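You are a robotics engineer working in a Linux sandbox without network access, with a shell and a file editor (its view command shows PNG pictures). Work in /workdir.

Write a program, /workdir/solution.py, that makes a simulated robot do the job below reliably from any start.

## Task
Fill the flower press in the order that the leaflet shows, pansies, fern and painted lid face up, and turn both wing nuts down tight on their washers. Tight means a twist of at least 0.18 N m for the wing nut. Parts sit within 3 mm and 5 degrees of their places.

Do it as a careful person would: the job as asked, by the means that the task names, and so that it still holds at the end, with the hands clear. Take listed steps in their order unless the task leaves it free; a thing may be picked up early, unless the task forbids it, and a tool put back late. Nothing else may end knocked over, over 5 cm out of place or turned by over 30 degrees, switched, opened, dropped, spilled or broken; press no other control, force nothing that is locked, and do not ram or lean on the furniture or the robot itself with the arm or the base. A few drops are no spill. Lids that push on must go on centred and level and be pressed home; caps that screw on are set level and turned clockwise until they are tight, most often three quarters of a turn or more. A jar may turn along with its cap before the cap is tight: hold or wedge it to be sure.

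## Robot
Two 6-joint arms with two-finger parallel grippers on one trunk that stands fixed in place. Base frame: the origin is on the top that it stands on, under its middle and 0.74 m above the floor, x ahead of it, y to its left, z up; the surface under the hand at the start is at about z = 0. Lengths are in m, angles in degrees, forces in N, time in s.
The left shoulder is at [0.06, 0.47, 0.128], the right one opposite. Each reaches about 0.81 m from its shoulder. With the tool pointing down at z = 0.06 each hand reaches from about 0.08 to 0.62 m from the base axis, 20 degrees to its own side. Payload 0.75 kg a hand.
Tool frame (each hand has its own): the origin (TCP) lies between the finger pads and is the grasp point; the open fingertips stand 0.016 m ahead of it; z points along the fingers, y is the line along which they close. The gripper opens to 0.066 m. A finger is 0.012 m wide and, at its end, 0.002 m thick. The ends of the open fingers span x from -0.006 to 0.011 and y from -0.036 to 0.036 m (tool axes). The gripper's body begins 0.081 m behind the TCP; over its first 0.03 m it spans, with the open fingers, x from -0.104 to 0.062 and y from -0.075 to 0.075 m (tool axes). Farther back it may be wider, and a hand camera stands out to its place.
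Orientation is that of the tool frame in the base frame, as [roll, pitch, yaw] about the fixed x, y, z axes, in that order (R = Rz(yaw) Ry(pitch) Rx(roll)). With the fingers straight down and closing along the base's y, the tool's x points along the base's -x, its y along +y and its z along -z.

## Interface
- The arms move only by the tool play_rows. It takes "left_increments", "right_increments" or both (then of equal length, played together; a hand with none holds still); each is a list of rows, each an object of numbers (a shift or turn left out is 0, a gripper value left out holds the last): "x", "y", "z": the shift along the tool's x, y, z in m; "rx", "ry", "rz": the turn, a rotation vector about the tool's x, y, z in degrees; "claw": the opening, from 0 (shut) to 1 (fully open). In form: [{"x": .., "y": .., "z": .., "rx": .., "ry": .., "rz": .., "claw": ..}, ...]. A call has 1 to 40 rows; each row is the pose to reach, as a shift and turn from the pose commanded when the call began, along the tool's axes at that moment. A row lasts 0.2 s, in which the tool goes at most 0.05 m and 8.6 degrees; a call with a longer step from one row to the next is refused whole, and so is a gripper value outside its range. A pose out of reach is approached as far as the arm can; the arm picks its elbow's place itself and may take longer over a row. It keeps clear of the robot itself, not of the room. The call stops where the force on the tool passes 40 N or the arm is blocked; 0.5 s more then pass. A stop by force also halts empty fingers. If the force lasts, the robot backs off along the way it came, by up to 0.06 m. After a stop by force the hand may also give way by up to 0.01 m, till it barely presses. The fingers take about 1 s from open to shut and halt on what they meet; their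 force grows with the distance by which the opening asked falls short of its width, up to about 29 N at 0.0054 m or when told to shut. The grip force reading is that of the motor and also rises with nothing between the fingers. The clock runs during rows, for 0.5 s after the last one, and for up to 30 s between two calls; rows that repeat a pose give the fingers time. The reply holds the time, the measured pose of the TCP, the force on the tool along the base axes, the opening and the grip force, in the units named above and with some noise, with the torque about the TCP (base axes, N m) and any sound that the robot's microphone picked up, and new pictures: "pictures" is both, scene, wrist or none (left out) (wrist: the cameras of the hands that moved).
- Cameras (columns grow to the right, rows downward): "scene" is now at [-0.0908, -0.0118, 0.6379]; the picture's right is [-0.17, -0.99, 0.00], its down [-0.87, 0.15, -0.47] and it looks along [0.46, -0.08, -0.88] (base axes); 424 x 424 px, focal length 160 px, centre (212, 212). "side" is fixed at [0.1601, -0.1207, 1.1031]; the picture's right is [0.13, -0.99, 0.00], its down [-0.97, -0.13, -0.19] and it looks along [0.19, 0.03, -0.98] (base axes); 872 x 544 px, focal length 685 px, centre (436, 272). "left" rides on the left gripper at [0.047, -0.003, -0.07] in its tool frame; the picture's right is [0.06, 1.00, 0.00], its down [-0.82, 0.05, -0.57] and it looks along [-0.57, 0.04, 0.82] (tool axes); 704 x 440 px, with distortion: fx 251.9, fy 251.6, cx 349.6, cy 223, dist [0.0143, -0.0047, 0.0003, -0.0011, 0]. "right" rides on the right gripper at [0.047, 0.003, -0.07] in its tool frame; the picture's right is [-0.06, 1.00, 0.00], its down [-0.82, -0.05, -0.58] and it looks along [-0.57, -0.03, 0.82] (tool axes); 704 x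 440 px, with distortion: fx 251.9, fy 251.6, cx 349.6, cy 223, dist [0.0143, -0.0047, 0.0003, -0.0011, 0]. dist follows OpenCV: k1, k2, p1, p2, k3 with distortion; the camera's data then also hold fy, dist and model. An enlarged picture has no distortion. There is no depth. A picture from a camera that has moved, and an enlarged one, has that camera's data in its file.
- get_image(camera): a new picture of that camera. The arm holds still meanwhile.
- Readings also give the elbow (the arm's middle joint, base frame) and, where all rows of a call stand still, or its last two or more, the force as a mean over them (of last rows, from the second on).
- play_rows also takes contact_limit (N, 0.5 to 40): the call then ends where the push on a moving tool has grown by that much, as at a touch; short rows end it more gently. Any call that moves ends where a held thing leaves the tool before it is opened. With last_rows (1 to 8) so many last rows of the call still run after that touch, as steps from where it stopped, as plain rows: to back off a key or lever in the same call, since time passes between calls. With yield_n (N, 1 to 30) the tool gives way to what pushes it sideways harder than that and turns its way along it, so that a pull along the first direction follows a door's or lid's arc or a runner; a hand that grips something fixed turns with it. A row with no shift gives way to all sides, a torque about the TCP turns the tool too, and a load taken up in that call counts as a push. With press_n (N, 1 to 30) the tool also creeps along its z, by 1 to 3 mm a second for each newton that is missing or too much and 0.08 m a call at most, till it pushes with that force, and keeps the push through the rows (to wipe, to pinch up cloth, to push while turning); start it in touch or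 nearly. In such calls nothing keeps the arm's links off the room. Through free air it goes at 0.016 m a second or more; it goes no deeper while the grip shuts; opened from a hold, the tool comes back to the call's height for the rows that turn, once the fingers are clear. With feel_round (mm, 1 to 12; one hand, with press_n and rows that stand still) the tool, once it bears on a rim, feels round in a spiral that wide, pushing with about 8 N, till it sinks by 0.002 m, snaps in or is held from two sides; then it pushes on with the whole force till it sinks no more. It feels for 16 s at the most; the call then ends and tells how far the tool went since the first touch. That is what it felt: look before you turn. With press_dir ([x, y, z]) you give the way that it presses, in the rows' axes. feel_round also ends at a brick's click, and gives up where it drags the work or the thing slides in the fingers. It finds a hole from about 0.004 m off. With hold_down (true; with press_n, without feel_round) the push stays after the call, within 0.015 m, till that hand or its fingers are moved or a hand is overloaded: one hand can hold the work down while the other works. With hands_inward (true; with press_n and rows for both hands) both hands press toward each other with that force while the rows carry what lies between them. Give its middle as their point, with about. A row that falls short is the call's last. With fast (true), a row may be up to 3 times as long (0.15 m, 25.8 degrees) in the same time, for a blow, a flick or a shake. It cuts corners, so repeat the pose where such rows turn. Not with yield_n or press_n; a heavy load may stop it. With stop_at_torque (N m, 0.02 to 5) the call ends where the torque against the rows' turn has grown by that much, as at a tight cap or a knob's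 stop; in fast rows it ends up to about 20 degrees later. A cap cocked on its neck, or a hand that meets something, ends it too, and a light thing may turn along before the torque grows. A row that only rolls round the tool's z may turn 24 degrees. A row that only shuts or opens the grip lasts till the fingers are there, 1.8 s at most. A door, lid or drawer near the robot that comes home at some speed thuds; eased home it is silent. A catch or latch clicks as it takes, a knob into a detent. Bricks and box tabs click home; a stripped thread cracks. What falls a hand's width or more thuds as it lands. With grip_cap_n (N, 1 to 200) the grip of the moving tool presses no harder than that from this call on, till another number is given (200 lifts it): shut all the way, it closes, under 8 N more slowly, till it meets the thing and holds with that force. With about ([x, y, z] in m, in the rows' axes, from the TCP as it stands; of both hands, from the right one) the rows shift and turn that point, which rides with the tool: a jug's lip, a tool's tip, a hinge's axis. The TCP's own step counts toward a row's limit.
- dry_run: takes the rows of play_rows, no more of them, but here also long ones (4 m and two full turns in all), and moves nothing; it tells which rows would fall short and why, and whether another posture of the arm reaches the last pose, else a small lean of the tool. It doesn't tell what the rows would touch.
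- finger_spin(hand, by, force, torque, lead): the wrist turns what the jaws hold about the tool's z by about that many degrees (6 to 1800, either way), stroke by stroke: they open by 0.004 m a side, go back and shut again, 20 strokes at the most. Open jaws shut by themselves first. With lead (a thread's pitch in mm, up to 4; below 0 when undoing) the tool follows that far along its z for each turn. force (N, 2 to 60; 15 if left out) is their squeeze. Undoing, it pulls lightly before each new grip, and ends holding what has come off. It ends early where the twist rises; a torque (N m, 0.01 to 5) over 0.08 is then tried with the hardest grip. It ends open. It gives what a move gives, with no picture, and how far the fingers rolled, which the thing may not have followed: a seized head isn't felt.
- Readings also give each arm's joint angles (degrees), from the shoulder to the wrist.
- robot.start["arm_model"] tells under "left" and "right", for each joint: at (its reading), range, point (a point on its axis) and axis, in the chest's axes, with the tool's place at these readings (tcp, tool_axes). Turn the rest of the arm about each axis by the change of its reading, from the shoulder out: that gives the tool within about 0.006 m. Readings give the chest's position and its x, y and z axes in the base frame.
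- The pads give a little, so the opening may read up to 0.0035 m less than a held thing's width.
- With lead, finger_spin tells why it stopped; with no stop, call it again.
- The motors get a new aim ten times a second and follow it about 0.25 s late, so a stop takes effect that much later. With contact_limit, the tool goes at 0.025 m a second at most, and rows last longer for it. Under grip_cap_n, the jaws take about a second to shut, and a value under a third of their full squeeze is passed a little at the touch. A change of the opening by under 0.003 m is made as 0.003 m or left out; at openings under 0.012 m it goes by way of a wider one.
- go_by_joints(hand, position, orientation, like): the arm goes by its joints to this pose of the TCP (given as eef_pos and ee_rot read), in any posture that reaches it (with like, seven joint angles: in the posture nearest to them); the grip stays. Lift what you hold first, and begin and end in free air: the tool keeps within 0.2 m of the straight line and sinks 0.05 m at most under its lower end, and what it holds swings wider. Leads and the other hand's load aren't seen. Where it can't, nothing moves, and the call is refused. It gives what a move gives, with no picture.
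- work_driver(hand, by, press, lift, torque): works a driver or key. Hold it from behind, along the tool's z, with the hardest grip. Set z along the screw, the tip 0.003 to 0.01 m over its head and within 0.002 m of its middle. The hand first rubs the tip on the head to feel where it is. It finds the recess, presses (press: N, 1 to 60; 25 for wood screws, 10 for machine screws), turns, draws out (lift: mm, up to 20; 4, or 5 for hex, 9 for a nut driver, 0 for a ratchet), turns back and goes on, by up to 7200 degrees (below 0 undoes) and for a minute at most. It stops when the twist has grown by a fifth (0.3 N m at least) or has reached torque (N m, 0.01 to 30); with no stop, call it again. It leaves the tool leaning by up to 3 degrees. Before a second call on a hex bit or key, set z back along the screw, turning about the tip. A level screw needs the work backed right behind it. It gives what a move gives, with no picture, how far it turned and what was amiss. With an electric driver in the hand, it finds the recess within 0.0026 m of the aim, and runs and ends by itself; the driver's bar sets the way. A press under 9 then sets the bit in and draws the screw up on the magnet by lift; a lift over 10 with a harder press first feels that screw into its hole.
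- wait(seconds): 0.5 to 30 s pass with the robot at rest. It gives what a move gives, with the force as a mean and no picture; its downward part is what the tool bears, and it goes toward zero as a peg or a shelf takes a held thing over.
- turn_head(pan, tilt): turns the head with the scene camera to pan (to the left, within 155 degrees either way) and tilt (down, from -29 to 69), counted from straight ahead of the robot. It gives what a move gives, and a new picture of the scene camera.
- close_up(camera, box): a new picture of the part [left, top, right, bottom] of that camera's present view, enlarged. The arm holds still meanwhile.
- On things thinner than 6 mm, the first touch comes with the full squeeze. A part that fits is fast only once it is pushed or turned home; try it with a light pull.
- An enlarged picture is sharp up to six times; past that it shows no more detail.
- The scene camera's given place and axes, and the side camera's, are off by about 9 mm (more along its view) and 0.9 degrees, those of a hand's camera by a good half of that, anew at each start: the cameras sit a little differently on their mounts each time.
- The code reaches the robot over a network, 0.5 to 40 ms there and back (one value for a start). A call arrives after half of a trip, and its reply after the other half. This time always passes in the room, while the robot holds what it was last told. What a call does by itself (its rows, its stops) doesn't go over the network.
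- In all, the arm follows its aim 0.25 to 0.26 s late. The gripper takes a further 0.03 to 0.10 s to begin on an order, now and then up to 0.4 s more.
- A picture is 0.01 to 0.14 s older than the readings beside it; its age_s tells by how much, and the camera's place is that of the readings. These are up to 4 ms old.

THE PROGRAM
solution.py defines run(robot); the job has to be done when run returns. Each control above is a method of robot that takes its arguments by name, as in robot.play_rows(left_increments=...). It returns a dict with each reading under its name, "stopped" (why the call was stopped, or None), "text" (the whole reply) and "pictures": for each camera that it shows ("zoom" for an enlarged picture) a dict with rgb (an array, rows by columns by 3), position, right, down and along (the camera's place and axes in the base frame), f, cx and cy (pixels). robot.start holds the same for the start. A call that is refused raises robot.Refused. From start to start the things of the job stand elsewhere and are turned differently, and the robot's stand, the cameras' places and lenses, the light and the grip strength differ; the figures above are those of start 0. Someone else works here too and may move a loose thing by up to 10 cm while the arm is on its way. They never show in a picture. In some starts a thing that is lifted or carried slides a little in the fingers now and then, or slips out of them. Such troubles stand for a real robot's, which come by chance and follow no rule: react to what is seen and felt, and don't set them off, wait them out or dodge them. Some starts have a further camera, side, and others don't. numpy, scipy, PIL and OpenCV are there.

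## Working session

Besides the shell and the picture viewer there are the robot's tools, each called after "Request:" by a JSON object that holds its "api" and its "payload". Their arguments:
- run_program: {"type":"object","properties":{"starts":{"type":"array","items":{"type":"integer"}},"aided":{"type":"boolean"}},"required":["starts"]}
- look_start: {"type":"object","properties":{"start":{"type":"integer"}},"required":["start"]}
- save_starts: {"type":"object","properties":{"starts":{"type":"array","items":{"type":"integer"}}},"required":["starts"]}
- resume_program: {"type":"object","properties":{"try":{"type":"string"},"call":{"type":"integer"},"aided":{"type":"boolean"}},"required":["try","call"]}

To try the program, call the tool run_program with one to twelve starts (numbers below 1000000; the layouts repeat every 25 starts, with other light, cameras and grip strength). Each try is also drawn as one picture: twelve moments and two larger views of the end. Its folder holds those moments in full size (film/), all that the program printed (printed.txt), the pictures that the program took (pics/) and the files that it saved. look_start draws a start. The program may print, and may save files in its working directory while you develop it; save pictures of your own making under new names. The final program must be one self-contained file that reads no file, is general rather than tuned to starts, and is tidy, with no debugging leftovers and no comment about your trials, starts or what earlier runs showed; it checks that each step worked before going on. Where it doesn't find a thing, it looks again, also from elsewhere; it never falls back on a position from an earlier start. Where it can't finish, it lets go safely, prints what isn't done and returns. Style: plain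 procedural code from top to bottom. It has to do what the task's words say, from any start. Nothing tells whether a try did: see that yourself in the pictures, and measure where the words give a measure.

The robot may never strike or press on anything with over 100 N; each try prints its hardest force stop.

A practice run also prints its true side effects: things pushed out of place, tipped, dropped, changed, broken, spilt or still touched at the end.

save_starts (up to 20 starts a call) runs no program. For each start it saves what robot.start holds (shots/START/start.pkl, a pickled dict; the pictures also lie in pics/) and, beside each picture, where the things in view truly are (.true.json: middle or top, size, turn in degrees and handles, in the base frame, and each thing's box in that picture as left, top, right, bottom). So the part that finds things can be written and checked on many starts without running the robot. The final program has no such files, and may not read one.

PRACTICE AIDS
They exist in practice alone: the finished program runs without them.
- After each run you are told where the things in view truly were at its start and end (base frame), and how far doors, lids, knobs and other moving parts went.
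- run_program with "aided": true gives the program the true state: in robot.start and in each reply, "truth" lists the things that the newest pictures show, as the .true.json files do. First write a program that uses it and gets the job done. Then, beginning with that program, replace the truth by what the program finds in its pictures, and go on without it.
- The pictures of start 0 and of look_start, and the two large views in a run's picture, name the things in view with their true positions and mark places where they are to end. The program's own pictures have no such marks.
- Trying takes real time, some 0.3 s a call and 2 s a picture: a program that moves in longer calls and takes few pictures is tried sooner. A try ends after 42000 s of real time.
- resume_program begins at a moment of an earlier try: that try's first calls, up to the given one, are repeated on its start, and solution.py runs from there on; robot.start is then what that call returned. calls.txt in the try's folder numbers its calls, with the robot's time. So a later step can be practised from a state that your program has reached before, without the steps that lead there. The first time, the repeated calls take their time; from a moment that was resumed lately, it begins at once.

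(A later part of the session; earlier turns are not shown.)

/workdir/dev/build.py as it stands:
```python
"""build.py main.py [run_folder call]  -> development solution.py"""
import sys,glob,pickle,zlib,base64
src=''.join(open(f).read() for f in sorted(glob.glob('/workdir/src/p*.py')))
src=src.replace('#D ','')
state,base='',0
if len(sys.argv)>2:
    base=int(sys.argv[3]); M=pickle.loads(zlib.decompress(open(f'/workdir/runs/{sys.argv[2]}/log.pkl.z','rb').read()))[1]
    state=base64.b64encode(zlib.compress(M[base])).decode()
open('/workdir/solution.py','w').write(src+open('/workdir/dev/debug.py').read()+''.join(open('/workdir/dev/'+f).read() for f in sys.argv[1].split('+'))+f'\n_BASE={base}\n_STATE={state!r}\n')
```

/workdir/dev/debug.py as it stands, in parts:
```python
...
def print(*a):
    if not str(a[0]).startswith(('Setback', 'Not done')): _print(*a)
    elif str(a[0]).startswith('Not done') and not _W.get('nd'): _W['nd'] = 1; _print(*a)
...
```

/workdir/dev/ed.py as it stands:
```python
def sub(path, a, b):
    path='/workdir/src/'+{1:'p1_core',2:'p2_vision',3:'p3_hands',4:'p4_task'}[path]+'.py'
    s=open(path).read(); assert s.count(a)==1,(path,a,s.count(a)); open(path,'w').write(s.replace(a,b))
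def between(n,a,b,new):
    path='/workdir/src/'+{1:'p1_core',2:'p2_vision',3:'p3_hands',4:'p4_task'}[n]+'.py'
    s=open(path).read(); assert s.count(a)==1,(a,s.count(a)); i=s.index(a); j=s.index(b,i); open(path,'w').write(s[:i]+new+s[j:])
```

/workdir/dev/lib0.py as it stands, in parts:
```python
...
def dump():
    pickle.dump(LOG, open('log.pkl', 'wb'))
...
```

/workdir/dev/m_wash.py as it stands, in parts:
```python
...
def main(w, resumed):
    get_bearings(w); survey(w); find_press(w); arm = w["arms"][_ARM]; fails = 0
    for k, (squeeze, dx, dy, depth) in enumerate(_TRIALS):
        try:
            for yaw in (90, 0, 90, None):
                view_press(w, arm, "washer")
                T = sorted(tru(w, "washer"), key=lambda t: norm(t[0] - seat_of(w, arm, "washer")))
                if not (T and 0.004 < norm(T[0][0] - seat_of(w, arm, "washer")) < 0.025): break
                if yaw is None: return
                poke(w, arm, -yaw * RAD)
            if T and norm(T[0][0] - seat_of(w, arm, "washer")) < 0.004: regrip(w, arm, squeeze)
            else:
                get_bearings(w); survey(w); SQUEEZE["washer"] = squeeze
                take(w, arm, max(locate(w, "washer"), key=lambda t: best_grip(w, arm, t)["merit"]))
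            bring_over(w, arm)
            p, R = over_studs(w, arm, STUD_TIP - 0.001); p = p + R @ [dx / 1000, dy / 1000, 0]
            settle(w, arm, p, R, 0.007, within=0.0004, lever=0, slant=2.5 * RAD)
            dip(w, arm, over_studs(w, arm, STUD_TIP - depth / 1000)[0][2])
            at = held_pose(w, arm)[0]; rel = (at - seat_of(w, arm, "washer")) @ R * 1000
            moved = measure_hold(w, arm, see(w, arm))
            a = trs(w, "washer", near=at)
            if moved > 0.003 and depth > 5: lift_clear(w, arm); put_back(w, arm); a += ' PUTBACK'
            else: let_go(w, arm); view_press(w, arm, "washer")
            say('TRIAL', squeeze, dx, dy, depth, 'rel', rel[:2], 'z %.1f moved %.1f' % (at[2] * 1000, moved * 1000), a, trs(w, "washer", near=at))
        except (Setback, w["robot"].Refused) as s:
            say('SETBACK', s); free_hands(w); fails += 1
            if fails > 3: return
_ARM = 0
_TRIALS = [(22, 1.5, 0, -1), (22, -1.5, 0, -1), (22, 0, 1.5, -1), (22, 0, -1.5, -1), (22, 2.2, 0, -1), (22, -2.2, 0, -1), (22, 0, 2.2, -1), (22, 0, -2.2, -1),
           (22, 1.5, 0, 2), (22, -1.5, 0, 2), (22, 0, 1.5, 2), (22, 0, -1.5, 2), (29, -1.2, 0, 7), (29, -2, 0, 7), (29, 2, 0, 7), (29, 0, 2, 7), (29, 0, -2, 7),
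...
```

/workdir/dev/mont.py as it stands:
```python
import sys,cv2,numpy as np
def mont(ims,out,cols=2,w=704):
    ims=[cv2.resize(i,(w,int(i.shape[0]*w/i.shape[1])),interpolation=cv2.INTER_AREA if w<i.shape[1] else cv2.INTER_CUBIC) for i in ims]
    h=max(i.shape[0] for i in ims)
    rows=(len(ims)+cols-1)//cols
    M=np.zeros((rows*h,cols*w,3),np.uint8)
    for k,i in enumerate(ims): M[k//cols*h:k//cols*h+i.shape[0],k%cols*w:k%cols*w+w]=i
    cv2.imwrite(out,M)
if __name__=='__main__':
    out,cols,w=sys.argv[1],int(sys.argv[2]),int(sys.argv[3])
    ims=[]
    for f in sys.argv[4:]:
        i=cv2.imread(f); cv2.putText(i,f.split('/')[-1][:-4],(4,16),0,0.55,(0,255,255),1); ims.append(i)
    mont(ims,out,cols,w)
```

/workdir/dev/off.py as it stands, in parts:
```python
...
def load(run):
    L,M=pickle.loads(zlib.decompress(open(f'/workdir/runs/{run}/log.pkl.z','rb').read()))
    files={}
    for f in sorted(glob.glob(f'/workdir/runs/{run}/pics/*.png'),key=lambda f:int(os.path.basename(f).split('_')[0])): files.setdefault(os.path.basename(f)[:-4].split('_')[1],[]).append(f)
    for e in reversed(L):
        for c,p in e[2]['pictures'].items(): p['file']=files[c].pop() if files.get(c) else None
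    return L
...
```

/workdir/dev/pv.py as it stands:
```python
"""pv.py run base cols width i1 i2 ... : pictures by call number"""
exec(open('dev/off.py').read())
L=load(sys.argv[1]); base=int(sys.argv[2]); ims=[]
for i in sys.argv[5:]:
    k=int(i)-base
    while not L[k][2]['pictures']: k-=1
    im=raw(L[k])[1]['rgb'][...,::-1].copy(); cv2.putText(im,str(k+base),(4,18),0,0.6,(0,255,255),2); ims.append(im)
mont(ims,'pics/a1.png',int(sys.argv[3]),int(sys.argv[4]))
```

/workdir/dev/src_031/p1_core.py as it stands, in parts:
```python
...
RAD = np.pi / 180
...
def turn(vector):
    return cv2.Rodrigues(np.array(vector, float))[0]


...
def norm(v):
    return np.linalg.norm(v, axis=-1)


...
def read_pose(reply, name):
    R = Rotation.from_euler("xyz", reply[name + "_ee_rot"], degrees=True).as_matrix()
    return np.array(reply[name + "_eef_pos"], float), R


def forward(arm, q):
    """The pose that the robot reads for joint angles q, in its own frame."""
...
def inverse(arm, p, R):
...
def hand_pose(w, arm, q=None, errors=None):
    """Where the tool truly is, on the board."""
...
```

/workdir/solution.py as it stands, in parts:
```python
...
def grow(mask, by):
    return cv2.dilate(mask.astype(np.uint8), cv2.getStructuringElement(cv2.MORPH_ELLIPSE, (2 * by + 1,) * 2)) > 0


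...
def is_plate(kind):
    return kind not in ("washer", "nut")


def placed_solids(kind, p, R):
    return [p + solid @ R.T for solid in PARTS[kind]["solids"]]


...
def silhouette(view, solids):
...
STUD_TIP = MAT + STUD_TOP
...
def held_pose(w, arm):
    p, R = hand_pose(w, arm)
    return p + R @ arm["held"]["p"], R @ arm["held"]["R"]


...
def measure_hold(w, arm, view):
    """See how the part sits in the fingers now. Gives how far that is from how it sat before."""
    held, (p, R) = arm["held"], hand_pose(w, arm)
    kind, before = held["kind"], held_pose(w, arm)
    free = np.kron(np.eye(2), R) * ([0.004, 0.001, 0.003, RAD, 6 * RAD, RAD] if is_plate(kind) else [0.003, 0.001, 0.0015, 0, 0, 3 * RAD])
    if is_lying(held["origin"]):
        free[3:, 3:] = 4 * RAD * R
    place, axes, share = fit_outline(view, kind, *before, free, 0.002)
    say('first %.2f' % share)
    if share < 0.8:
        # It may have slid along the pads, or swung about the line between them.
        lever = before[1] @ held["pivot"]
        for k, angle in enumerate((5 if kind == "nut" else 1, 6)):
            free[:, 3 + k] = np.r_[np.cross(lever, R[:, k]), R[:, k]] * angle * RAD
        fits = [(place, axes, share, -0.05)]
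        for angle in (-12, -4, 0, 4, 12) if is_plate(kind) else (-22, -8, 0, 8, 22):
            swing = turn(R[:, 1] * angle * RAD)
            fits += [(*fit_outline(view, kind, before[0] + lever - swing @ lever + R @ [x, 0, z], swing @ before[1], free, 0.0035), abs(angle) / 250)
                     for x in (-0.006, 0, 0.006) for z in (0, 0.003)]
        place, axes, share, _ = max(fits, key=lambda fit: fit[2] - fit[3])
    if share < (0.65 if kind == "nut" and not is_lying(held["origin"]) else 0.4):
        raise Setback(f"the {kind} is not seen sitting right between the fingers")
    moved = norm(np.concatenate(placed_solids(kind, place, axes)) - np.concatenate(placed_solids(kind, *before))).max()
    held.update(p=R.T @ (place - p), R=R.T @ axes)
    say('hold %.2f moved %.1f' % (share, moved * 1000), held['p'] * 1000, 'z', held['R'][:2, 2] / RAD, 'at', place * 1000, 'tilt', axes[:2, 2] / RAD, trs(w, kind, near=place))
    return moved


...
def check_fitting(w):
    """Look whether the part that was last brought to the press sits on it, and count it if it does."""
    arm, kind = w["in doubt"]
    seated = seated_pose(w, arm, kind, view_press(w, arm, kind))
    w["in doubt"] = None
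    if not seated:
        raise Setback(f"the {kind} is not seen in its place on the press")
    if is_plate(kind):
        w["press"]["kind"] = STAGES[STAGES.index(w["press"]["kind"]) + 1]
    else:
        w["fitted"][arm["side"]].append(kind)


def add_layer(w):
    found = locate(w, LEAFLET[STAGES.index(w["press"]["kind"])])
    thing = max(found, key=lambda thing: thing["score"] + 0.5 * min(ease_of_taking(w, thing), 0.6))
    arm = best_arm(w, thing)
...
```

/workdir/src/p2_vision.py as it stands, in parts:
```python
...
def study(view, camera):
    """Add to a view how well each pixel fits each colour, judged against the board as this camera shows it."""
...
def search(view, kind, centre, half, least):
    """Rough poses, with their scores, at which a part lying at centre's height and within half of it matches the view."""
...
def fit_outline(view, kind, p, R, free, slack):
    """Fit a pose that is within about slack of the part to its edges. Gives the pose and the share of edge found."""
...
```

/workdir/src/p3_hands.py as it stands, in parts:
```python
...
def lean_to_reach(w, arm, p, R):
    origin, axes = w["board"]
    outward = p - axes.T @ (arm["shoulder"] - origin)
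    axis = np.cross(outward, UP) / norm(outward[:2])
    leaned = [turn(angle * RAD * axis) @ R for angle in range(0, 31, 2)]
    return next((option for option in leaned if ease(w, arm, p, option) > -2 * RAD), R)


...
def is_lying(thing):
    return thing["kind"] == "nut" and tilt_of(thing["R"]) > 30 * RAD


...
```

View /workdir/pics/a1.png

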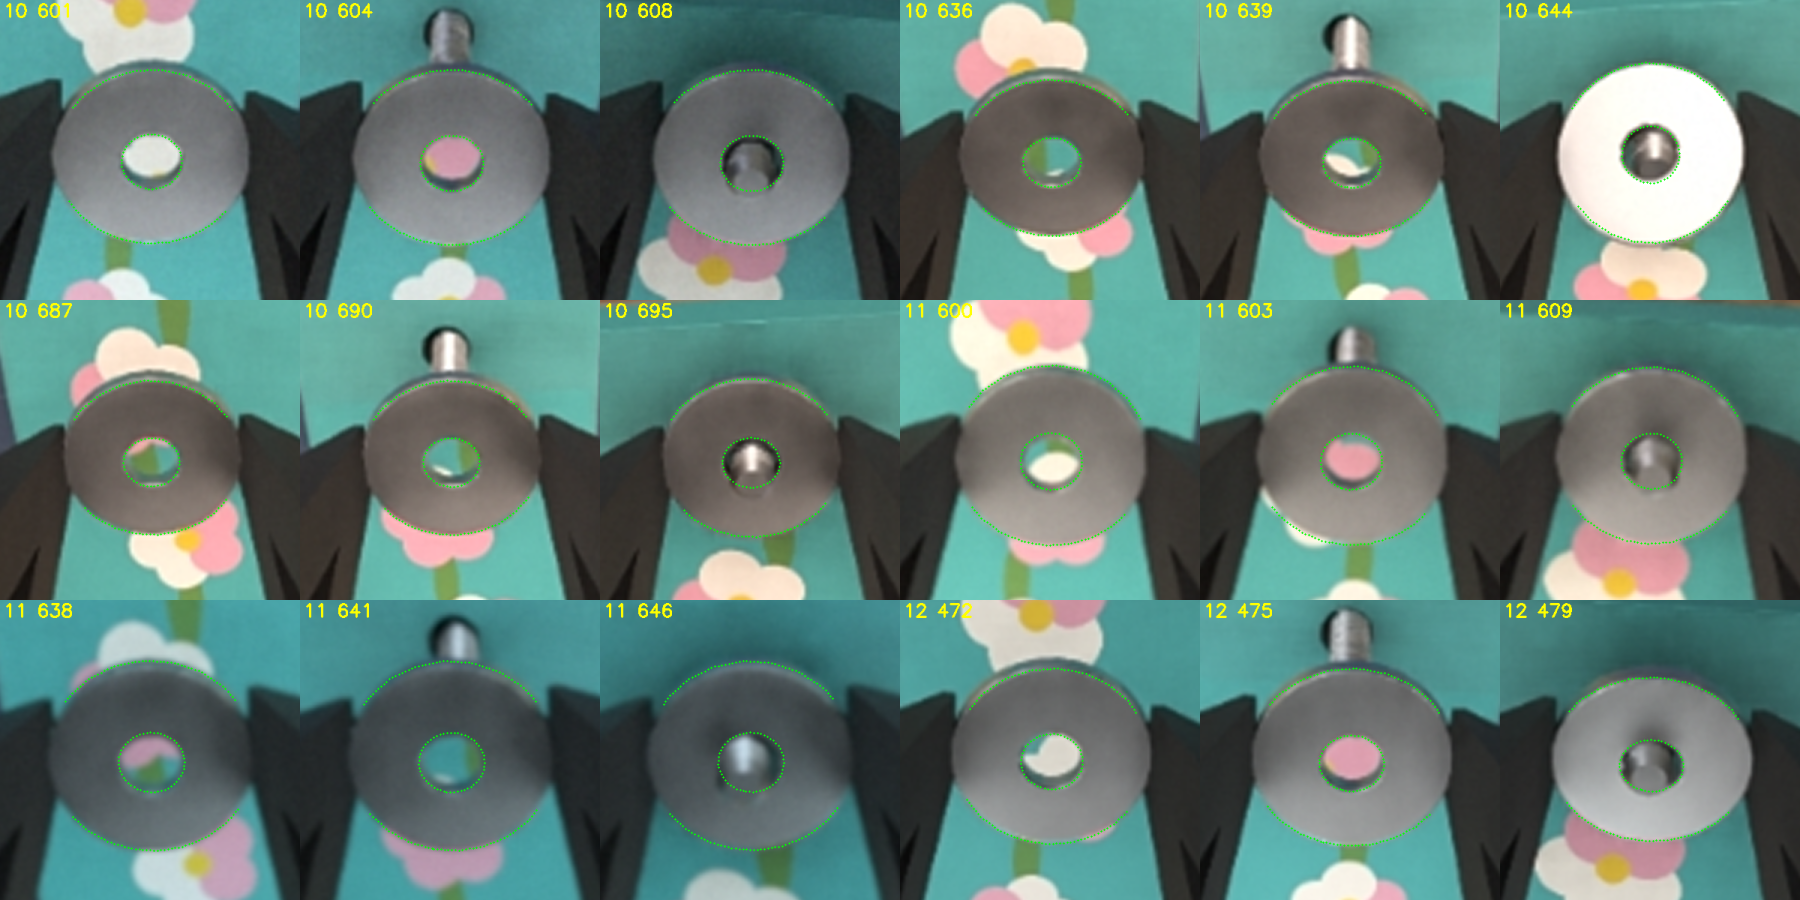

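```bash
cd /workdir; grep -n "\[459\]\|\[460\]\|\[458\]" runs/031_start7/dbg.txt | cut -c1-200; cat > dev/t39.py <<'EOF'
exec(open('dev/off.py').read())
D=pickle.load(open('/tmp/holds.pkl','rb'))
for d in D:
    d['V']=study(dict(d['v']),dict(mat=d['arm']['mat']))
for kind in ('washer','nut'):
 for unmask in (0,1):
  for sz in (0.0015,0.0005,0.0002,0.0001):
    E=[];S=[]; carry={}
    for d in D:
        w,arm=d['w'],d['arm']; held=arm['held']
        if held['kind']!=kind or is_lying(held['origin']): continue
        v=d['V'] if unmask else dict(d['V'],seen=d['v']['seen'])
        p,R=hand_pose(w,arm); key=(d['run'],tuple(held['origin']['p']))
        hp,hR=carry.get(key,(held['p'],held['R']))
        free=np.kron(np.eye(2),R)*[0.003,0.001,sz,0,0,3*RAD]
        q,A,s=fit_outline(v,kind,p+R@hp,R@hR,free,0.002)
        carry[key]=(R.T@(q-p),R.T@A); T=d['T'][0]
        if T[3] in (0,1,2,179,180): E.append((q+A[:,2]*dict(washer=0.0015,nut=0.0103)[kind]-T[1])@R*1000); S.append(s)
    E=np.array(E); print(kind,unmask,sz,len(E),'mean %.2f %.2f %.2f'%tuple(E.mean(0)),'sd %.2f %.2f %.2f'%tuple(E.std(0)),'max',abs(E).max(0),'share %.2f min %.2f'%(np.mean(S),min(S)))
EOF
python3 dev/t39.py
```

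```text
187:[459] gripped l p[-66.5  94.7  38.5] yaw-0.1 z[-0.5  0.3] gap23.4 gf12.3 F[ 0.2  1.3 -0.4] T[0.16, 0.1, -0.05] miss [ 0.4 -0.4  3.5] merit 0.0
washer 0 0.0015 35 mean 0.01 0.05 0.20 sd 0.71 0.38 0.90 max [1.3 0.8 1.8] share 0.84 min 0.56
washer 0 0.0005 35 mean -0.02 0.07 0.33 sd 0.54 0.38 0.82 max [1.8 0.8 2.7] share 0.81 min 0.58
washer 0 0.0002 35 mean -0.03 0.08 0.40 sd 0.54 0.39 0.94 max [1.9 0.8 3.4] share 0.79 min 0.57
washer 0 0.0001 35 mean -0.03 0.08 0.42 sd 0.55 0.39 0.95 max [2.  0.8 3.5] share 0.79 min 0.57
washer 1 0.0015 35 mean -0.16 0.05 0.52 sd 0.52 0.38 0.63 max [1.3 0.8 1.6] share 0.87 min 0.68
washer 1 0.0005 35 mean -0.12 0.06 0.49 sd 0.44 0.39 0.64 max [1.5 0.8 2.1] share 0.85 min 0.68
washer 1 0.0002 35 mean -0.06 0.08 0.45 sd 0.51 0.39 0.91 max [1.8 0.8 3.3] share 0.83 min 0.64
washer 1 0.0001 35 mean -0.04 0.08 0.43 sd 0.52 0.39 0.95 max [1.8 0.8 3.5] share 0.83 min 0.64
nut 0 0.0015 41 mean -0.46 0.02 0.55 sd 0.40 0.42 0.56 max [1.2 0.9 2. ] share 0.92 min 0.78
nut 0 0.0005 41 mean -0.85 0.02 1.28 sd 0.53 0.41 0.74 max [1.8 0.9 2.7] share 0.91 min 0.77
nut 0 0.0002 41 mean -0.95 0.01 1.47 sd 0.56 0.41 0.78 max [2.  0.9 2.9] share 0.91 min 0.77
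nut 0 0.0001 41 mean -0.97 0.02 1.50 sd 0.57 0.41 0.79 max [2.  0.9 2.9] share 0.91 min 0.77
nut 1 0.0015 41 mean -0.47 0.02 0.58 sd 0.41 0.42 0.56 max [1.3 0.9 2.2] share 0.90 min 0.76
nut 1 0.0005 41 mean -0.83 0.00 1.26 sd 0.51 0.40 0.73 max [1.8 0.8 2.6] share 0.88 min 0.77
nut 1 0.0002 41 mean -0.93 -0.00 1.46 sd 0.55 0.41 0.78 max [2.  0.8 2.8] share 0.87 min 0.74
nut 1 0.0001 41 mean -0.95 0.00 1.50 sd 0.56 0.41 0.79 max [2.  0.8 2.9] share 0.87 min 0.74
```

```bash
cd /workdir; sed -i 's/for unmask in (0,1):/for unmask in (1,):/; s/for sz in (0.0015,0.0005,0.0002,0.0001):/for sz in (0.0007,0.001,0.003,0.006):/; s/nut=0.0103/nut=0.0100/' dev/t39.py; python3 dev/t39.py; grep -h "closer nut.*tilt [0-3] " runs/031_*/dbg.txt | cut -c1-120 | head -12
```

```text
washer 1 0.0007 35 mean -0.14 0.05 0.50 sd 0.43 0.38 0.55 max [1.2 0.8 1.5] share 0.86 min 0.68
washer 1 0.001 35 mean -0.16 0.05 0.51 sd 0.47 0.38 0.57 max [1.1 0.8 1.4] share 0.86 min 0.67
washer 1 0.003 35 mean -0.14 0.05 0.48 sd 0.59 0.37 0.72 max [1.6 0.8 1.8] share 0.86 min 0.68
washer 1 0.006 35 mean -0.13 0.05 0.47 sd 0.60 0.37 0.75 max [1.6 0.8 1.9] share 0.86 min 0.67
nut 1 0.0007 41 mean -0.74 0.01 1.40 sd 0.49 0.41 0.69 max [1.7 0.9 2.9] share 0.88 min 0.79
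nut 1 0.001 41 mean -0.63 0.01 1.18 sd 0.45 0.41 0.64 max [1.6 0.9 2.7] share 0.89 min 0.76
nut 1 0.003 41 mean -0.31 0.03 0.57 sd 0.34 0.43 0.47 max [0.9 0.9 2.1] share 0.90 min 0.76
nut 1 0.006 41 mean -0.25 0.03 0.46 sd 0.30 0.43 0.43 max [0.8 0.9 1.3] share 0.91 min 0.75
[711] closer nut 0.78 [-129.6  333.7   22.9] tilt 0 roll 0 | [-130.2  333.2   23. ] y110 t0
[716] closer nut 0.84 [-129.7  333.6   22.9] tilt 0 roll 0 | [-130.2  333.2   23. ] y110 t0
[739] closer nut 0.79 [-138.1  288.    22.9] tilt 0 roll 0 | [-138.5  288.2   23. ] y1 t0
[744] closer nut 0.83 [-138.3  288.1   22.9] tilt 0 roll 0 | [-138.5  288.2   23. ] y1 t0
[898] closer nut 0.81 [-127.1 -143.5   22.9] tilt 0 roll 0 | [-127.9 -143.9   23. ] y141 t0
[903] closer nut 0.87 [-127.2 -143.5   22.9] tilt 0 roll 0 | [-127.9 -143.9   23. ] y141 t0
[166] closer nut 0.79 [-130.   320.7   22.9] tilt 0 roll 0 | [-130.2  321.1   23. ] y-63 t0
[171] closer nut 0.83 [-129.9  320.8   22.9] tilt 0 roll 0 | [-130.2  321.1   23. ] y-63 t0
[662] closer nut 0.78 [-129.4  379.2   22.9] tilt 0 roll 0 | [-129.4  379.1   23. ] y-180 t0
[667] closer nut 0.83 [-129.2  379.4   22.9] tilt 0 roll 0 | [-129.4  379.1   23. ] y-180 t0
[708] closer nut 0.80 [-129.7  378.7   22.9] tilt 0 roll 0 | [-129.4  379.1   23. ] y-179 t0
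[713] closer nut 0.83 [-129.4  378.6   22.9] tilt 0 roll 0 | [-129.4  379.1   23. ] y-179 t0
```

```bash
cd /workdir; python3 - <<'EOF'
import sys; sys.path.insert(0,'dev')
from ed import *
between(3,'''    free = np.kron(np.eye(2), R) * ([0.004''','''    place, axes, share = fit_outline(view, kind, *before''','''    if is_plate(kind):
        play_room = [0.004, 0.001, 0.003, RAD, 6 * RAD, RAD]
    elif is_lying(held["origin"]):
        play_room = [0.003, 0.001, 0.0015, 4 * RAD, 4 * RAD, 4 * RAD]
    else:
        play_room = [0.003, 0.001, 0.006 if kind == "nut" else 0.0007, 0, 0, 3 * RAD]
        view = dict(view, seen=view["seen"] | grow(silhouette(view, placed_solids(kind, *before)), 6))
    free = np.kron(np.eye(2), R) * play_room
''')
s=open('dev/m_wash.py').read()
s=s[:s.index('_TRIALS = ')]+'''_TRIALS = [(22, 1.2, 0, 7), (22, -1.2, 0, 7), (22, 1.8, 0, 7), (22, -1.8, 0, 7), (29, 1.8, 0, 7), (29, -1.8, 0, 7), (29, 0, 1.8, 7), (29, 0, -1.8, 7),
   (29, 2.5, 0, 7), (29, -2.5, 0, 7), (29, 0, 2.5, 7), (22, 0, 0, 7)]
'''
s=s.replace("if moved > 0.003 and depth > 5:","if moved > 0.0025 or held_pose(w, arm)[0][2] > STUD_TIP - 0.004:")
open('dev/m_wash.py','w').write(s)
EOF
python3 dev/build.py m_wash.py 031_start10 580; python3 -c "import ast;ast.parse(open('solution.py').read())"
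```

```text
(no output)
```

Request:
{"api": "resume_program", "payload": {"try": "031_start10", "call": 580, "aided": true}}

```text
start 10: the program ran to its end; ended at 1460 s after 270 calls; force stops 0; side effects: none; picture: runs/034_start10/film.png
truly, at the start (base frame, m): flower press base middle [0.451, -0.06, 0.05], turned -18.0 degrees; corrugated card middle [0.386, 0.045, 0.023], turned -180.0 degrees; pansy blotter middle [0.39, -0.351, 0.023], turned -180.0 degrees; felt pad middle [0.389, -0.267, 0.023], turned -180.0 degrees; corrugated card middle [0.385, 0.213, 0.023], turned -180.0 degrees; fern blotter middle [0.386, 0.129, 0.023], turned -180.0 degrees; felt pad middle [0.385, 0.297, 0.023], turned -180.0 degrees; corrugated card middle [0.391, -0.519, 0.023], turned -180.0 degrees; painted press lid middle [0.39, -0.435, 0.027], turned -180.0 degrees; thick washer middle [0.297, -0.017, 0.023], turned 90.0 degrees; thick washer middle [0.298, -0.207, 0.023], turned 90.0 degrees; wing nut middle [0.236, -0.198, 0.02], turned 26.0 degrees; wing nut middle [0.249, 0.017, 0.02], turned -61.0 degrees; flower press project board middle [0.368, -0.111, 0.011], turned -90.0 degrees; flower press leaflet middle [0.72, -0.108, 0.133], turned -83.0 degrees; red cloth weight middle [0.663, 0.238, 0.05], turned 90.0 degrees
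truly, at the end (base frame, m): flower press base middle [0.221, -0.003, 0.05], turned -90.0 degrees; corrugated card middle [0.221, -0.003, 0.032], turned 91.0 degrees; pansy blotter middle [0.222, -0.003, 0.036], turned -89.0 degrees; felt pad middle [0.222, -0.003, 0.04], turned -89.0 degrees; corrugated card middle [0.222, -0.002, 0.044], turned 91.0 degrees; fern blotter middle [0.222, -0.002, 0.048], turned -89.0 degrees; felt pad middle [0.222, -0.002, 0.051], turned 91.0 degrees; corrugated card middle [0.222, -0.003, 0.055], turned -89.0 degrees; painted press lid middle [0.222, -0.003, 0.063], turned -89.0 degrees; thick washer middle [0.23, 0.114, 0.015], turned -135.0 degrees; thick washer middle [0.298, -0.207, 0.023], turned 90.0 degrees; wing nut middle [0.241, -0.256, 0.023], turned 141.0 degrees; wing nut middle [0.235, 0.221, 0.023], turned 110.0 degrees; flower press project board middle [0.368, -0.111, 0.011], turned -90.0 degrees
truly, parts that move: dress form turns from 0 (shut) to 360 (open) degrees: -0 at the start, -0 to -0 on the way, -0 at the end
calls 271 cpu 19 setbacks 0
```

```bash
cd /workdir; grep -E "TRIAL|SETBACK|STOPPED|SOUND|poked|Trace|Error" runs/034_start10/dbg.txt | cut -c1-200
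```

```text
[627] TRIAL 22 1.2 0 7 rel [ 1.5 -0.2] z 85.7 moved 0.1 | [-145.3  191.3   88. ] y-0 t2 PUTBACK | [-145.3  191.3   88. ] y-0 t2
[676] TRIAL 22 -1.2 0 7 rel [ 0.2 -0.1] z 81.6 moved 5.6 | [-145.3  189.3   83. ] y180 t26 PUTBACK | [-145.3  189.3   83. ] y180 t26
[698] SETBACK the fingers shut to 9 mm, not on the washer
[758] TRIAL 22 -1.8 0 7 rel [ 0.1 -0.2] z 78.5 moved 2.7 | [-145.3  189.3   80. ] y-76 t13 PUTBACK | [-145.3  189.3   80. ] y-76 t13
[802] TRIAL 29 1.8 0 7 rel [2.  0.2] z 81.6 moved 0.3 | [-145.2  194.3   88. ] y-67 t1 | [-136.   226.2   15. ] y-135 t0
[814] SETBACK the left hand has no room to grip the washer
[830] SETBACK the left hand has no room to grip the washer
[846] SETBACK the left hand has no room to grip the washer
```

```bash
cd /workdir; grep -H "left the tool\|no longer between" runs/*/dbg.txt | grep -v SETBACK.*stopped | sed 's/runs\///; s/\/dbg.txt//; s/stopped in row/row/; s/the held thing.*//' | cut -c1-150; ls runs | wc -l; for d in runs/02[5-9]* runs/03[01]*; do echo -n "$(basename $d):$(grep -c gripped $d/dbg.txt) "; done
```

```text
027_start0:[78] STOPPED ['play', 'drive', 'step_joints', 'rise', 'lift_clear'] row 5 (right hand): 
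027_start0:[165] STOPPED ['play', 'drive', 'step_joints', 'rise', 'shift_part'] row 4 (left hand): 
027_start9:[50] STOPPED ['play', 'set_fingers', 'take', 'shift_part', 'ready_a_nut'] row 1 (right hand): 
027_start9:[80] STOPPED ['play', 'drive', 'step_joints', 'move', 'lower'] row 6 (right hand): 
027_start9:[105] STOPPED ['play', 'drive', 'step_joints', 'rise', 'shift_part'] row 4 (right hand): 
027_start9:[133] STOPPED ['play', 'drive', 'step_joints', 'rise', 'shift_part'] row 4 (right hand): 
028_start1:[46] STOPPED ['play', 'set_fingers', 'take', 'shift_part', 'ready_a_nut'] row 2 (right hand): 
028_start1:[94] STOPPED ['play', 'drive', 'step_joints', 'move', 'lower'] row 5 (right hand): 
028_start1:[140] STOPPED ['play', 'drive', 'step_joints', 'move', 'travel'] row 5 (left hand): 
028_start1:[220] STOPPED ['play', 'drive', 'step_joints', 'move', 'lower'] row 4 (left hand): 
028_start2:[56] STOPPED ['play', 'drive', 'step_joints', 'move', 'lower'] row 5 (left hand): 
028_start2:[100] STOPPED ['play', 'drive', 'step_joints', 'rise', 'shift_part'] row 4 (right hand): 
028_start3:[103] STOPPED ['play', 'drive', 'step_joints', 'rise', 'shift_part'] row 4 (left hand): 
028_start3:[157] STOPPED ['play', 'drive', 'step_joints', 'rise', 'shift_part'] row 4 (left hand): 
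028_start3:[445] STOPPED ['play', 'drive', 'step_joints', 'move', 'lower'] row 8 (left hand): 
028_start9:[56] STOPPED ['play', 'drive', 'step_joints', 'move', 'lower'] row 7 (right hand): 
028_start9:[299] STOPPED ['play', 'drive', 'step_joints', 'rise', 'lift_clear'] row 7 (left hand): 
029_start3:[908] STOPPED ['play', 'drive', 'step_joints', 'rise', 'shift_part'] row 4 (left hand): 
029_start6:[91] STOPPED ['play', 'drive', 'step_joints', 'rise', 'lift_clear'] row 6 (right hand): 
029_start6:[113] STOPPED ['play', 'drive', 'step_joints', 'rise', 'shift_part'] row 3 (right hand): 
029_start6:[136] STOPPED ['play', 'drive', 'step_joints', 'rise', 'shift_part'] row 3 (right hand): 
029_start6:[181] STOPPED ['play', 'drive', 'step_joints', 'rise', 'shift_part'] row 3 (right hand): 
029_start6:[204] STOPPED ['play', 'set_fingers', 'let_go', 'free_hands', 'do_job'] row 3 (right hand): 
029_start6:[685] SETBACK the washer is no longer between the fingers
031_start10:[645] STOPPED ['play', 'drive', 'step_joints', 'move', 'thread_on'] row 7 (right hand): 
031_start11:[90] STOPPED ['play', 'drive', 'step_joints', 'rise', 'lift_clear'] row 6 (left hand): 
031_start11:[443] STOPPED ['play', 'drive', 'step_joints', 'move', 'travel'] row 14 (left hand): 
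031_start8:[97] STOPPED ['play', 'drive', 'step_joints', 'rise', 'lift_clear'] row 6 (right hand): 
57
025_start4: 026_start4: 027_start0:14 027_start4:20 027_start9:20 028_start0:17 028_start1:16 028_start2:15 028_start3:12 028_start5:15 028_start9:24 029_start3:17 029_start6:22 030_start6:9 031_start10:19 031_start11:24 031_start12:16 031_start14:17 031_start7:15 031_start8:17 grep: runs/025_start4/dbg.txt: No such file or directory
grep: runs/026_start4/dbg.txt: No such file or directory
```

```bash
cd /workdir; sed -n '/^\[67[0-9]\]/,/^\[72[0-9]\]/p' runs/034_start10/dbg.txt | cut -c1-200; python3 dev/pv.py 034_start10 580 3 560 675 690 695 800 802 814
```

```text
[674] down l p[ 27.1 125.7  29.8] yaw44.9 z[ 0.1 -0.5] gap22.9 gf19.0 F[-1.7  0.3  5.9] T[0.23, 0.16, 0.03]
[676] TRIAL 22 -1.2 0 7 rel [ 0.2 -0.1] z 81.6 moved 5.6 | [-145.3  189.3   83. ] y180 t26 PUTBACK | [-145.3  189.3   83. ] y180 t26
[684] located washer [('0.92', array([ 20.1, 121.8])), ('0.81', array([-70.7, -97.6]))]
[688] closer washer 0.95 [ 26.  123.3  14.5] tilt 0 roll 0 | [ 25.2 123.   15. ] y-46 t0
[694] closer washer 0.94 [ 26.  123.5  14.5] tilt 0 roll 0 | [ 25.2 123.   15. ] y-46 t0
[695] settled 1 [-0.2 -0.6] [ 0.3  0.3 -0.1]
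[698] gripped l p[ 23.9 121.8  32.9] yaw165.0 z[ 0.  -0.2] gap8.6 gf0.1 F[-3.8  5.7 -0.4] T[-0.19, -0.08, 0.03] miss [ 0.8 -2.5  3.9] merit 0.0258819045102521
[698] SETBACK the fingers shut to 9 mm, not on the washer
[711] located washer [('0.92', array([ 19. , 120.8])), ('0.81', array([-70.7, -97.6]))]
[715] closer washer 0.94 [ 24.7 122.4  14.5] tilt 0 roll 0 | [ 24.2 122.   15. ] y-36 t0
[720] closer washer 0.95 [ 24.6 122.5  14.5] tilt 0 roll 0 | [ 24.2 122.   15. ] y-36 t0
```

View /workdir/pics/a1.png

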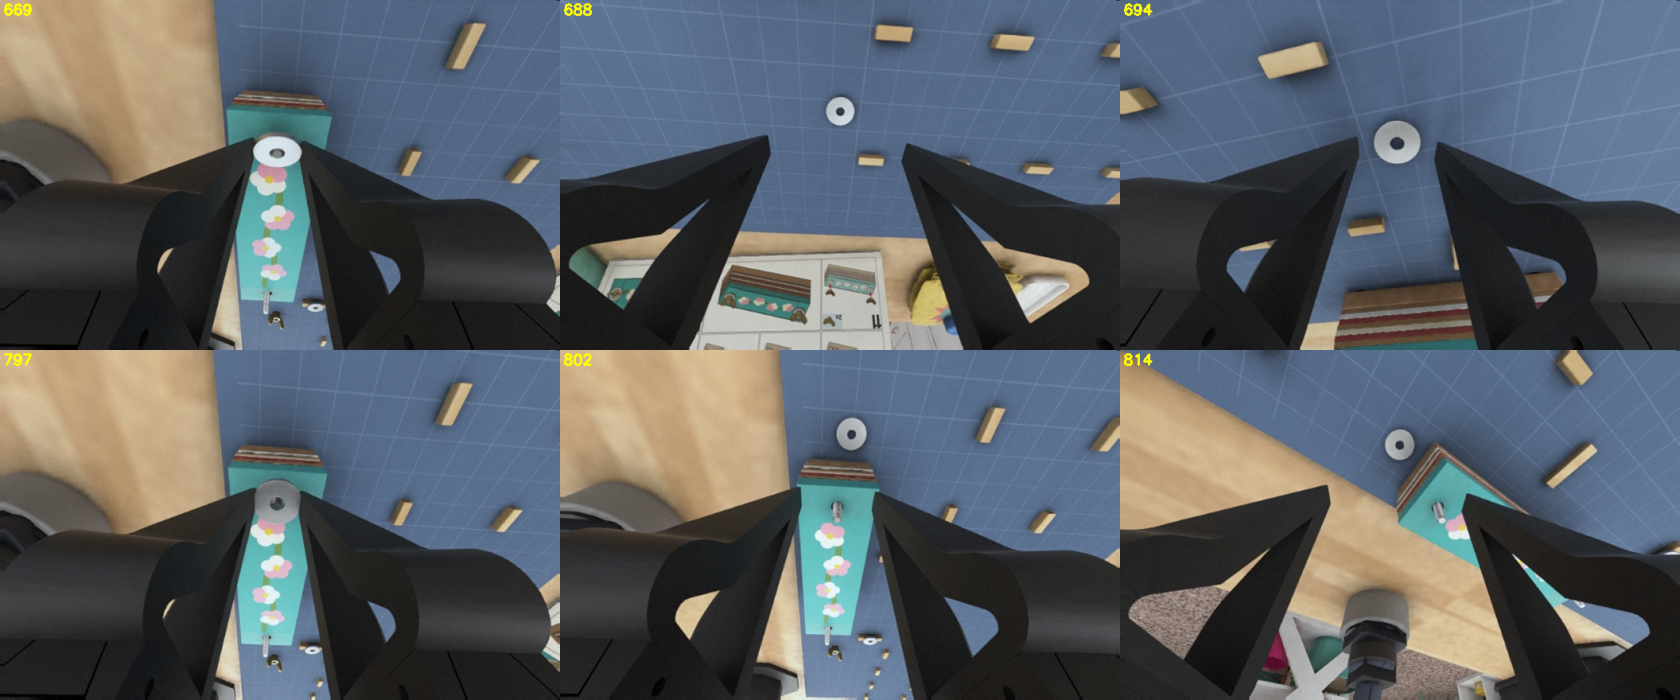

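```bash
cd /workdir; cat > dev/t40.py <<'EOF'
exec(open('dev/off.py').read())
np.set_printoptions(precision=2)
L=load(sys.argv[1]); base=int(sys.argv[2]); n=sys.argv[3]
for i in range(int(sys.argv[4]),int(sys.argv[5])+1):
    name,kw,r,st,_=L[i-base]
    rows=kw.get(n+'_increments',[])
    print(i,name,st[2:5],len(rows),[np.array([x.get(k,0)*1000 for k in 'xyz']) for x in rows[-2:]],np.array(r[n+'_eef_pos'])*1000 if n+'_eef_pos' in r else '',r.get(n+'_joint angles'),r.get(n+'_wrist_force'))
EOF
python3 dev/t40.py 034_start10 580 left 692 698; python3 dev/t40.py 031_start7 0 left 455 459; cat > dev/t41.py <<'EOF'
import glob,re,numpy as np
Z=[]
for f in sorted(glob.glob('runs/03*/dbg.txt')):
    k=None
    for l in open(f):
        m=re.search(r'\] closer (\w+).*tilt (\d+)',l)
        if m: k=m.group(1)
        m=re.search(r'gripped.*miss \[(.*?)\]',l)
        if m: Z.append((k,*map(float,m.group(1).split())))
for k in sorted({z[0] for z in Z}):
    a=np.array([z[1:] for z in Z if z[0]==k]); print(k,len(a),'z',np.sort(a[:,2]).tolist() if k in('washer',) else np.percentile(a[:,2],[0,10,50,90,100]).round(1),'xy max',np.hypot(a[:,0],a[:,1]).max().round(1))
EOF
python3 dev/t41.py
```

```text
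692 play_rows ['step_joints', 'move', 'take'] 12 [array([-0.57,  0.56, 67.08]), array([ 0.17,  0.75, 73.7 ])] [387.4  12.6  39.7] [53.4, 48.4, 0.0, 49.9, 2.8, 81.2, -141.3] [3.3, -4.3, -0.7]
693 wait ['look_closer', 'take', 'main'] 0 [] [387.1  12.2  40. ] [53.4, 48.4, 0.0, 49.8, 2.8, 81.2, -141.3] [-2.7, 4.1, -2.2]
694 get_image ['see', 'look_closer', 'take'] 0 []  None None
695 play_rows ['step_joints', 'settle', 'take'] 7 [array([1.12, 0.43, 1.88]), array([1.12, 0.43, 1.88])] [388.8  10.1  42.5] [53.5, 48.4, 0.0, 49.4, 2.8, 81.0, -141.3] [5.2, -8.2, 1.7]
696 play_rows ['step_joints', 'dip', 'take'] 7 [array([-0.68, -1.67, 17.82]), array([-0.68, -1.67, 17.82])] [388.4  10.2  33.5] [53.5, 49.3, 0.0, 49.4, 2.8, 80.6, -141.3] [-3.8, 6.1, 2.5]
697 play_rows ['dip', 'take', 'main'] 4 [array([-0.24, -0.34,  2.19]), array([-0.24, -0.34,  2.19])] [388.9   9.4  32.3] [53.5, 49.3, 0.0, 49.6, 2.8, 80.2, -141.3] [1.5, -2.1, 4.1]
698 play_rows ['take', 'main', 'run'] 3 [array([  0.69,   1.33, -12.31]), array([  0.69,   1.33, -12.31])] [388.6   9.8  35.2] [53.5, 49.3, 0.0, 49.0, 2.8, 81.0, -141.2] [-3.8, 5.7, -0.4]
455 get_image ['see', 'look_closer', 'take'] 0 []  None None
456 play_rows ['step_joints', 'settle', 'take'] 7 [array([-0.13, -1.72,  1.5 ]), array([-0.13, -1.72,  1.5 ])] [310.4 -46.3  47.5] [63.4, 51.7, 0.0, 42.2, 2.2, 85.6, 63.8] [3.8, -7.7, 3.0]
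457 play_rows ['step_joints', 'settle', 'take'] 7 [array([ 0.1 ,  0.03, -1.97]), array([ 0.1 ,  0.03, -1.97])] [310.4 -46.   47.4] [63.4, 51.7, 0.0, 42.2, 2.2, 85.6, 63.8] [3.1, -8.8, 0.6]
458 play_rows ['step_joints', 'dip', 'take'] 7 [array([ 0.78,  3.53, 22.92]), array([ 0.78,  3.53, 22.92])] [309.2 -43.7  36.6] [63.4, 52.7, 0.0, 42.2, 2.2, 85.8, 63.8] [-4.3, 10.1, 0.6]
459 play_rows ['take', 'add_to_stud', 'next_step'] 3 [array([ -0.27,  -1.57, -12.08]), array([ -0.27,  -1.57, -12.08])] [309.7 -44.1  40.1] [63.4, 52.7, 0.0, 41.6, 2.1, 86.4, 63.8] [0.2, 1.3, -0.4]
base 6 z [-3.1 -3.  -1.9 -0.6 -0.1] xy max 4.9
card 18 z [-1.9 -1.6 -0.1  0.7  0.9] xy max 2.4
felt 15 z [-1.  -0.4  0.1  0.8  1. ] xy max 1.8
fern 6 z [-1.7 -1.6 -0.1  1.   1.1] xy max 1.3
lid 6 z [-0.5 -0.4  0.   0.6  0.7] xy max 2.8
nut 47 z [-1.3 -0.6  0.4  0.9  1.6] xy max 3.0
pansies 6 z [-0.6 -0.4  0.   0.6  0.7] xy max 2.2
washer 20 z [-3.8, -2.0, -1.6, -1.1, -1.0, -0.9, -0.9, -0.6, -0.6, -0.0, -0.0, 0.4, 0.4, 0.5, 0.6, 0.7, 1.4, 1.4, 3.5, 3.9] xy max 2.7
```

```bash
cd /workdir; cat > dev/t42.py <<'EOF'
exec(open('dev/off.py').read())
np.set_printoptions(precision=2)
rows=[]
for run in sorted(os.path.basename(d) for d in glob.glob('runs/031_*')):
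    L=load(run); arms={a['name']:a for a in [e[4] for e in L if e[4]][0]['arms']}
    cmd={n:None for n in arms}; last={}
    for i,(name,kw,r,st,snap) in enumerate(L):
        for n,a in arms.items():
            if snap:
                s=[x for x in snap['arms'] if x['name']==n][0]; cmd[n]=forward(a,s['aim']); a['lag']=s['lag']; a['heldk']=s['held'] and s['held']['kind']
            if n+'_eef_pos' not in r: continue
            q=inverse(a,*read_pose(r,n)); inc=kw.get(n+'_increments')
            if inc and cmd[n] is not None:
                x=inc[-1]; p,R=cmd[n]; cmd[n]=(p+R@[x.get(k,0) for k in 'xyz'],R@turn(np.array([x.get(k,0) for k in('rx','ry','rz')])*RAD))
                if r['stopped']: cmd[n]=read_pose(r,n)
                aim=inverse(a,*cmd[n])
                rows.append(dict(run=run,i=i,n=n,st=st,q=q,q0=last[n],aim=aim,lag=a['lag'].copy(),held=a.get('heldk')))
            last[n]=q
pickle.dump(rows,open('/tmp/rows.pkl','wb'))
import matplotlib; matplotlib.use('Agg'); import matplotlib.pyplot as plt
f,ax=plt.subplots(2,3,figsize=(16,9))
for k,j in enumerate((1,2)):
    S=[r for r in rows if 'set_fingers' in r['st'] and 'take' in r['st']]
    g=lambda r:(np.sin(r['q'][1]+r['q'][2]) if j==2 else norm((forward(arms[r['n']],r['q'])[0]-arms[r['n']]['shoulder'])[:2]))
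    ax[k,0].scatter([(r['aim']-r['q0'])[j]/RAD for r in S],[(r['q']-r['q0'])[j]/RAD for r in S],c=[g(r) for r in S],s=14); ax[k,0].set_title('set_fingers creep vs cmd-q0, joint %d'%j)
    S=[r for r in rows if 'set_fingers' in r['st']]
    ax[k,1].scatter([r['lag'][0,j]/RAD for r in S],[r['lag'][1,j]/RAD for r in S],c=[(r['q']-r['q0'])[j]/RAD for r in S],cmap='coolwarm',vmin=-.4,vmax=.4,s=14); ax[k,1].set_title('learnt lag')
    S=[r for r in rows if 'step_joints' in r['st'] and abs(r['q']-r['q0'])[j]>1*RAD and 'rise' not in r['st']]
    ax[k,2].scatter([g(r) for r in S],[(r['aim']-r['q'])[j]/RAD for r in S],c=[np.sign(r['q']-r['q0'])[j] for r in S],cmap='coolwarm',s=8); ax[k,2].set_ylim(-3,1)
plt.tight_layout(); plt.savefig('pics/a1.png',dpi=90)
EOF
python3 dev/t42.py 2>&1 | tail -3
```

```text
    import matplotlib; matplotlib.use('Agg'); import matplotlib.pyplot as plt
    ^^^^^^^^^^^^^^^^^
ModuleNotFoundError: No module named 'matplotlib'
```

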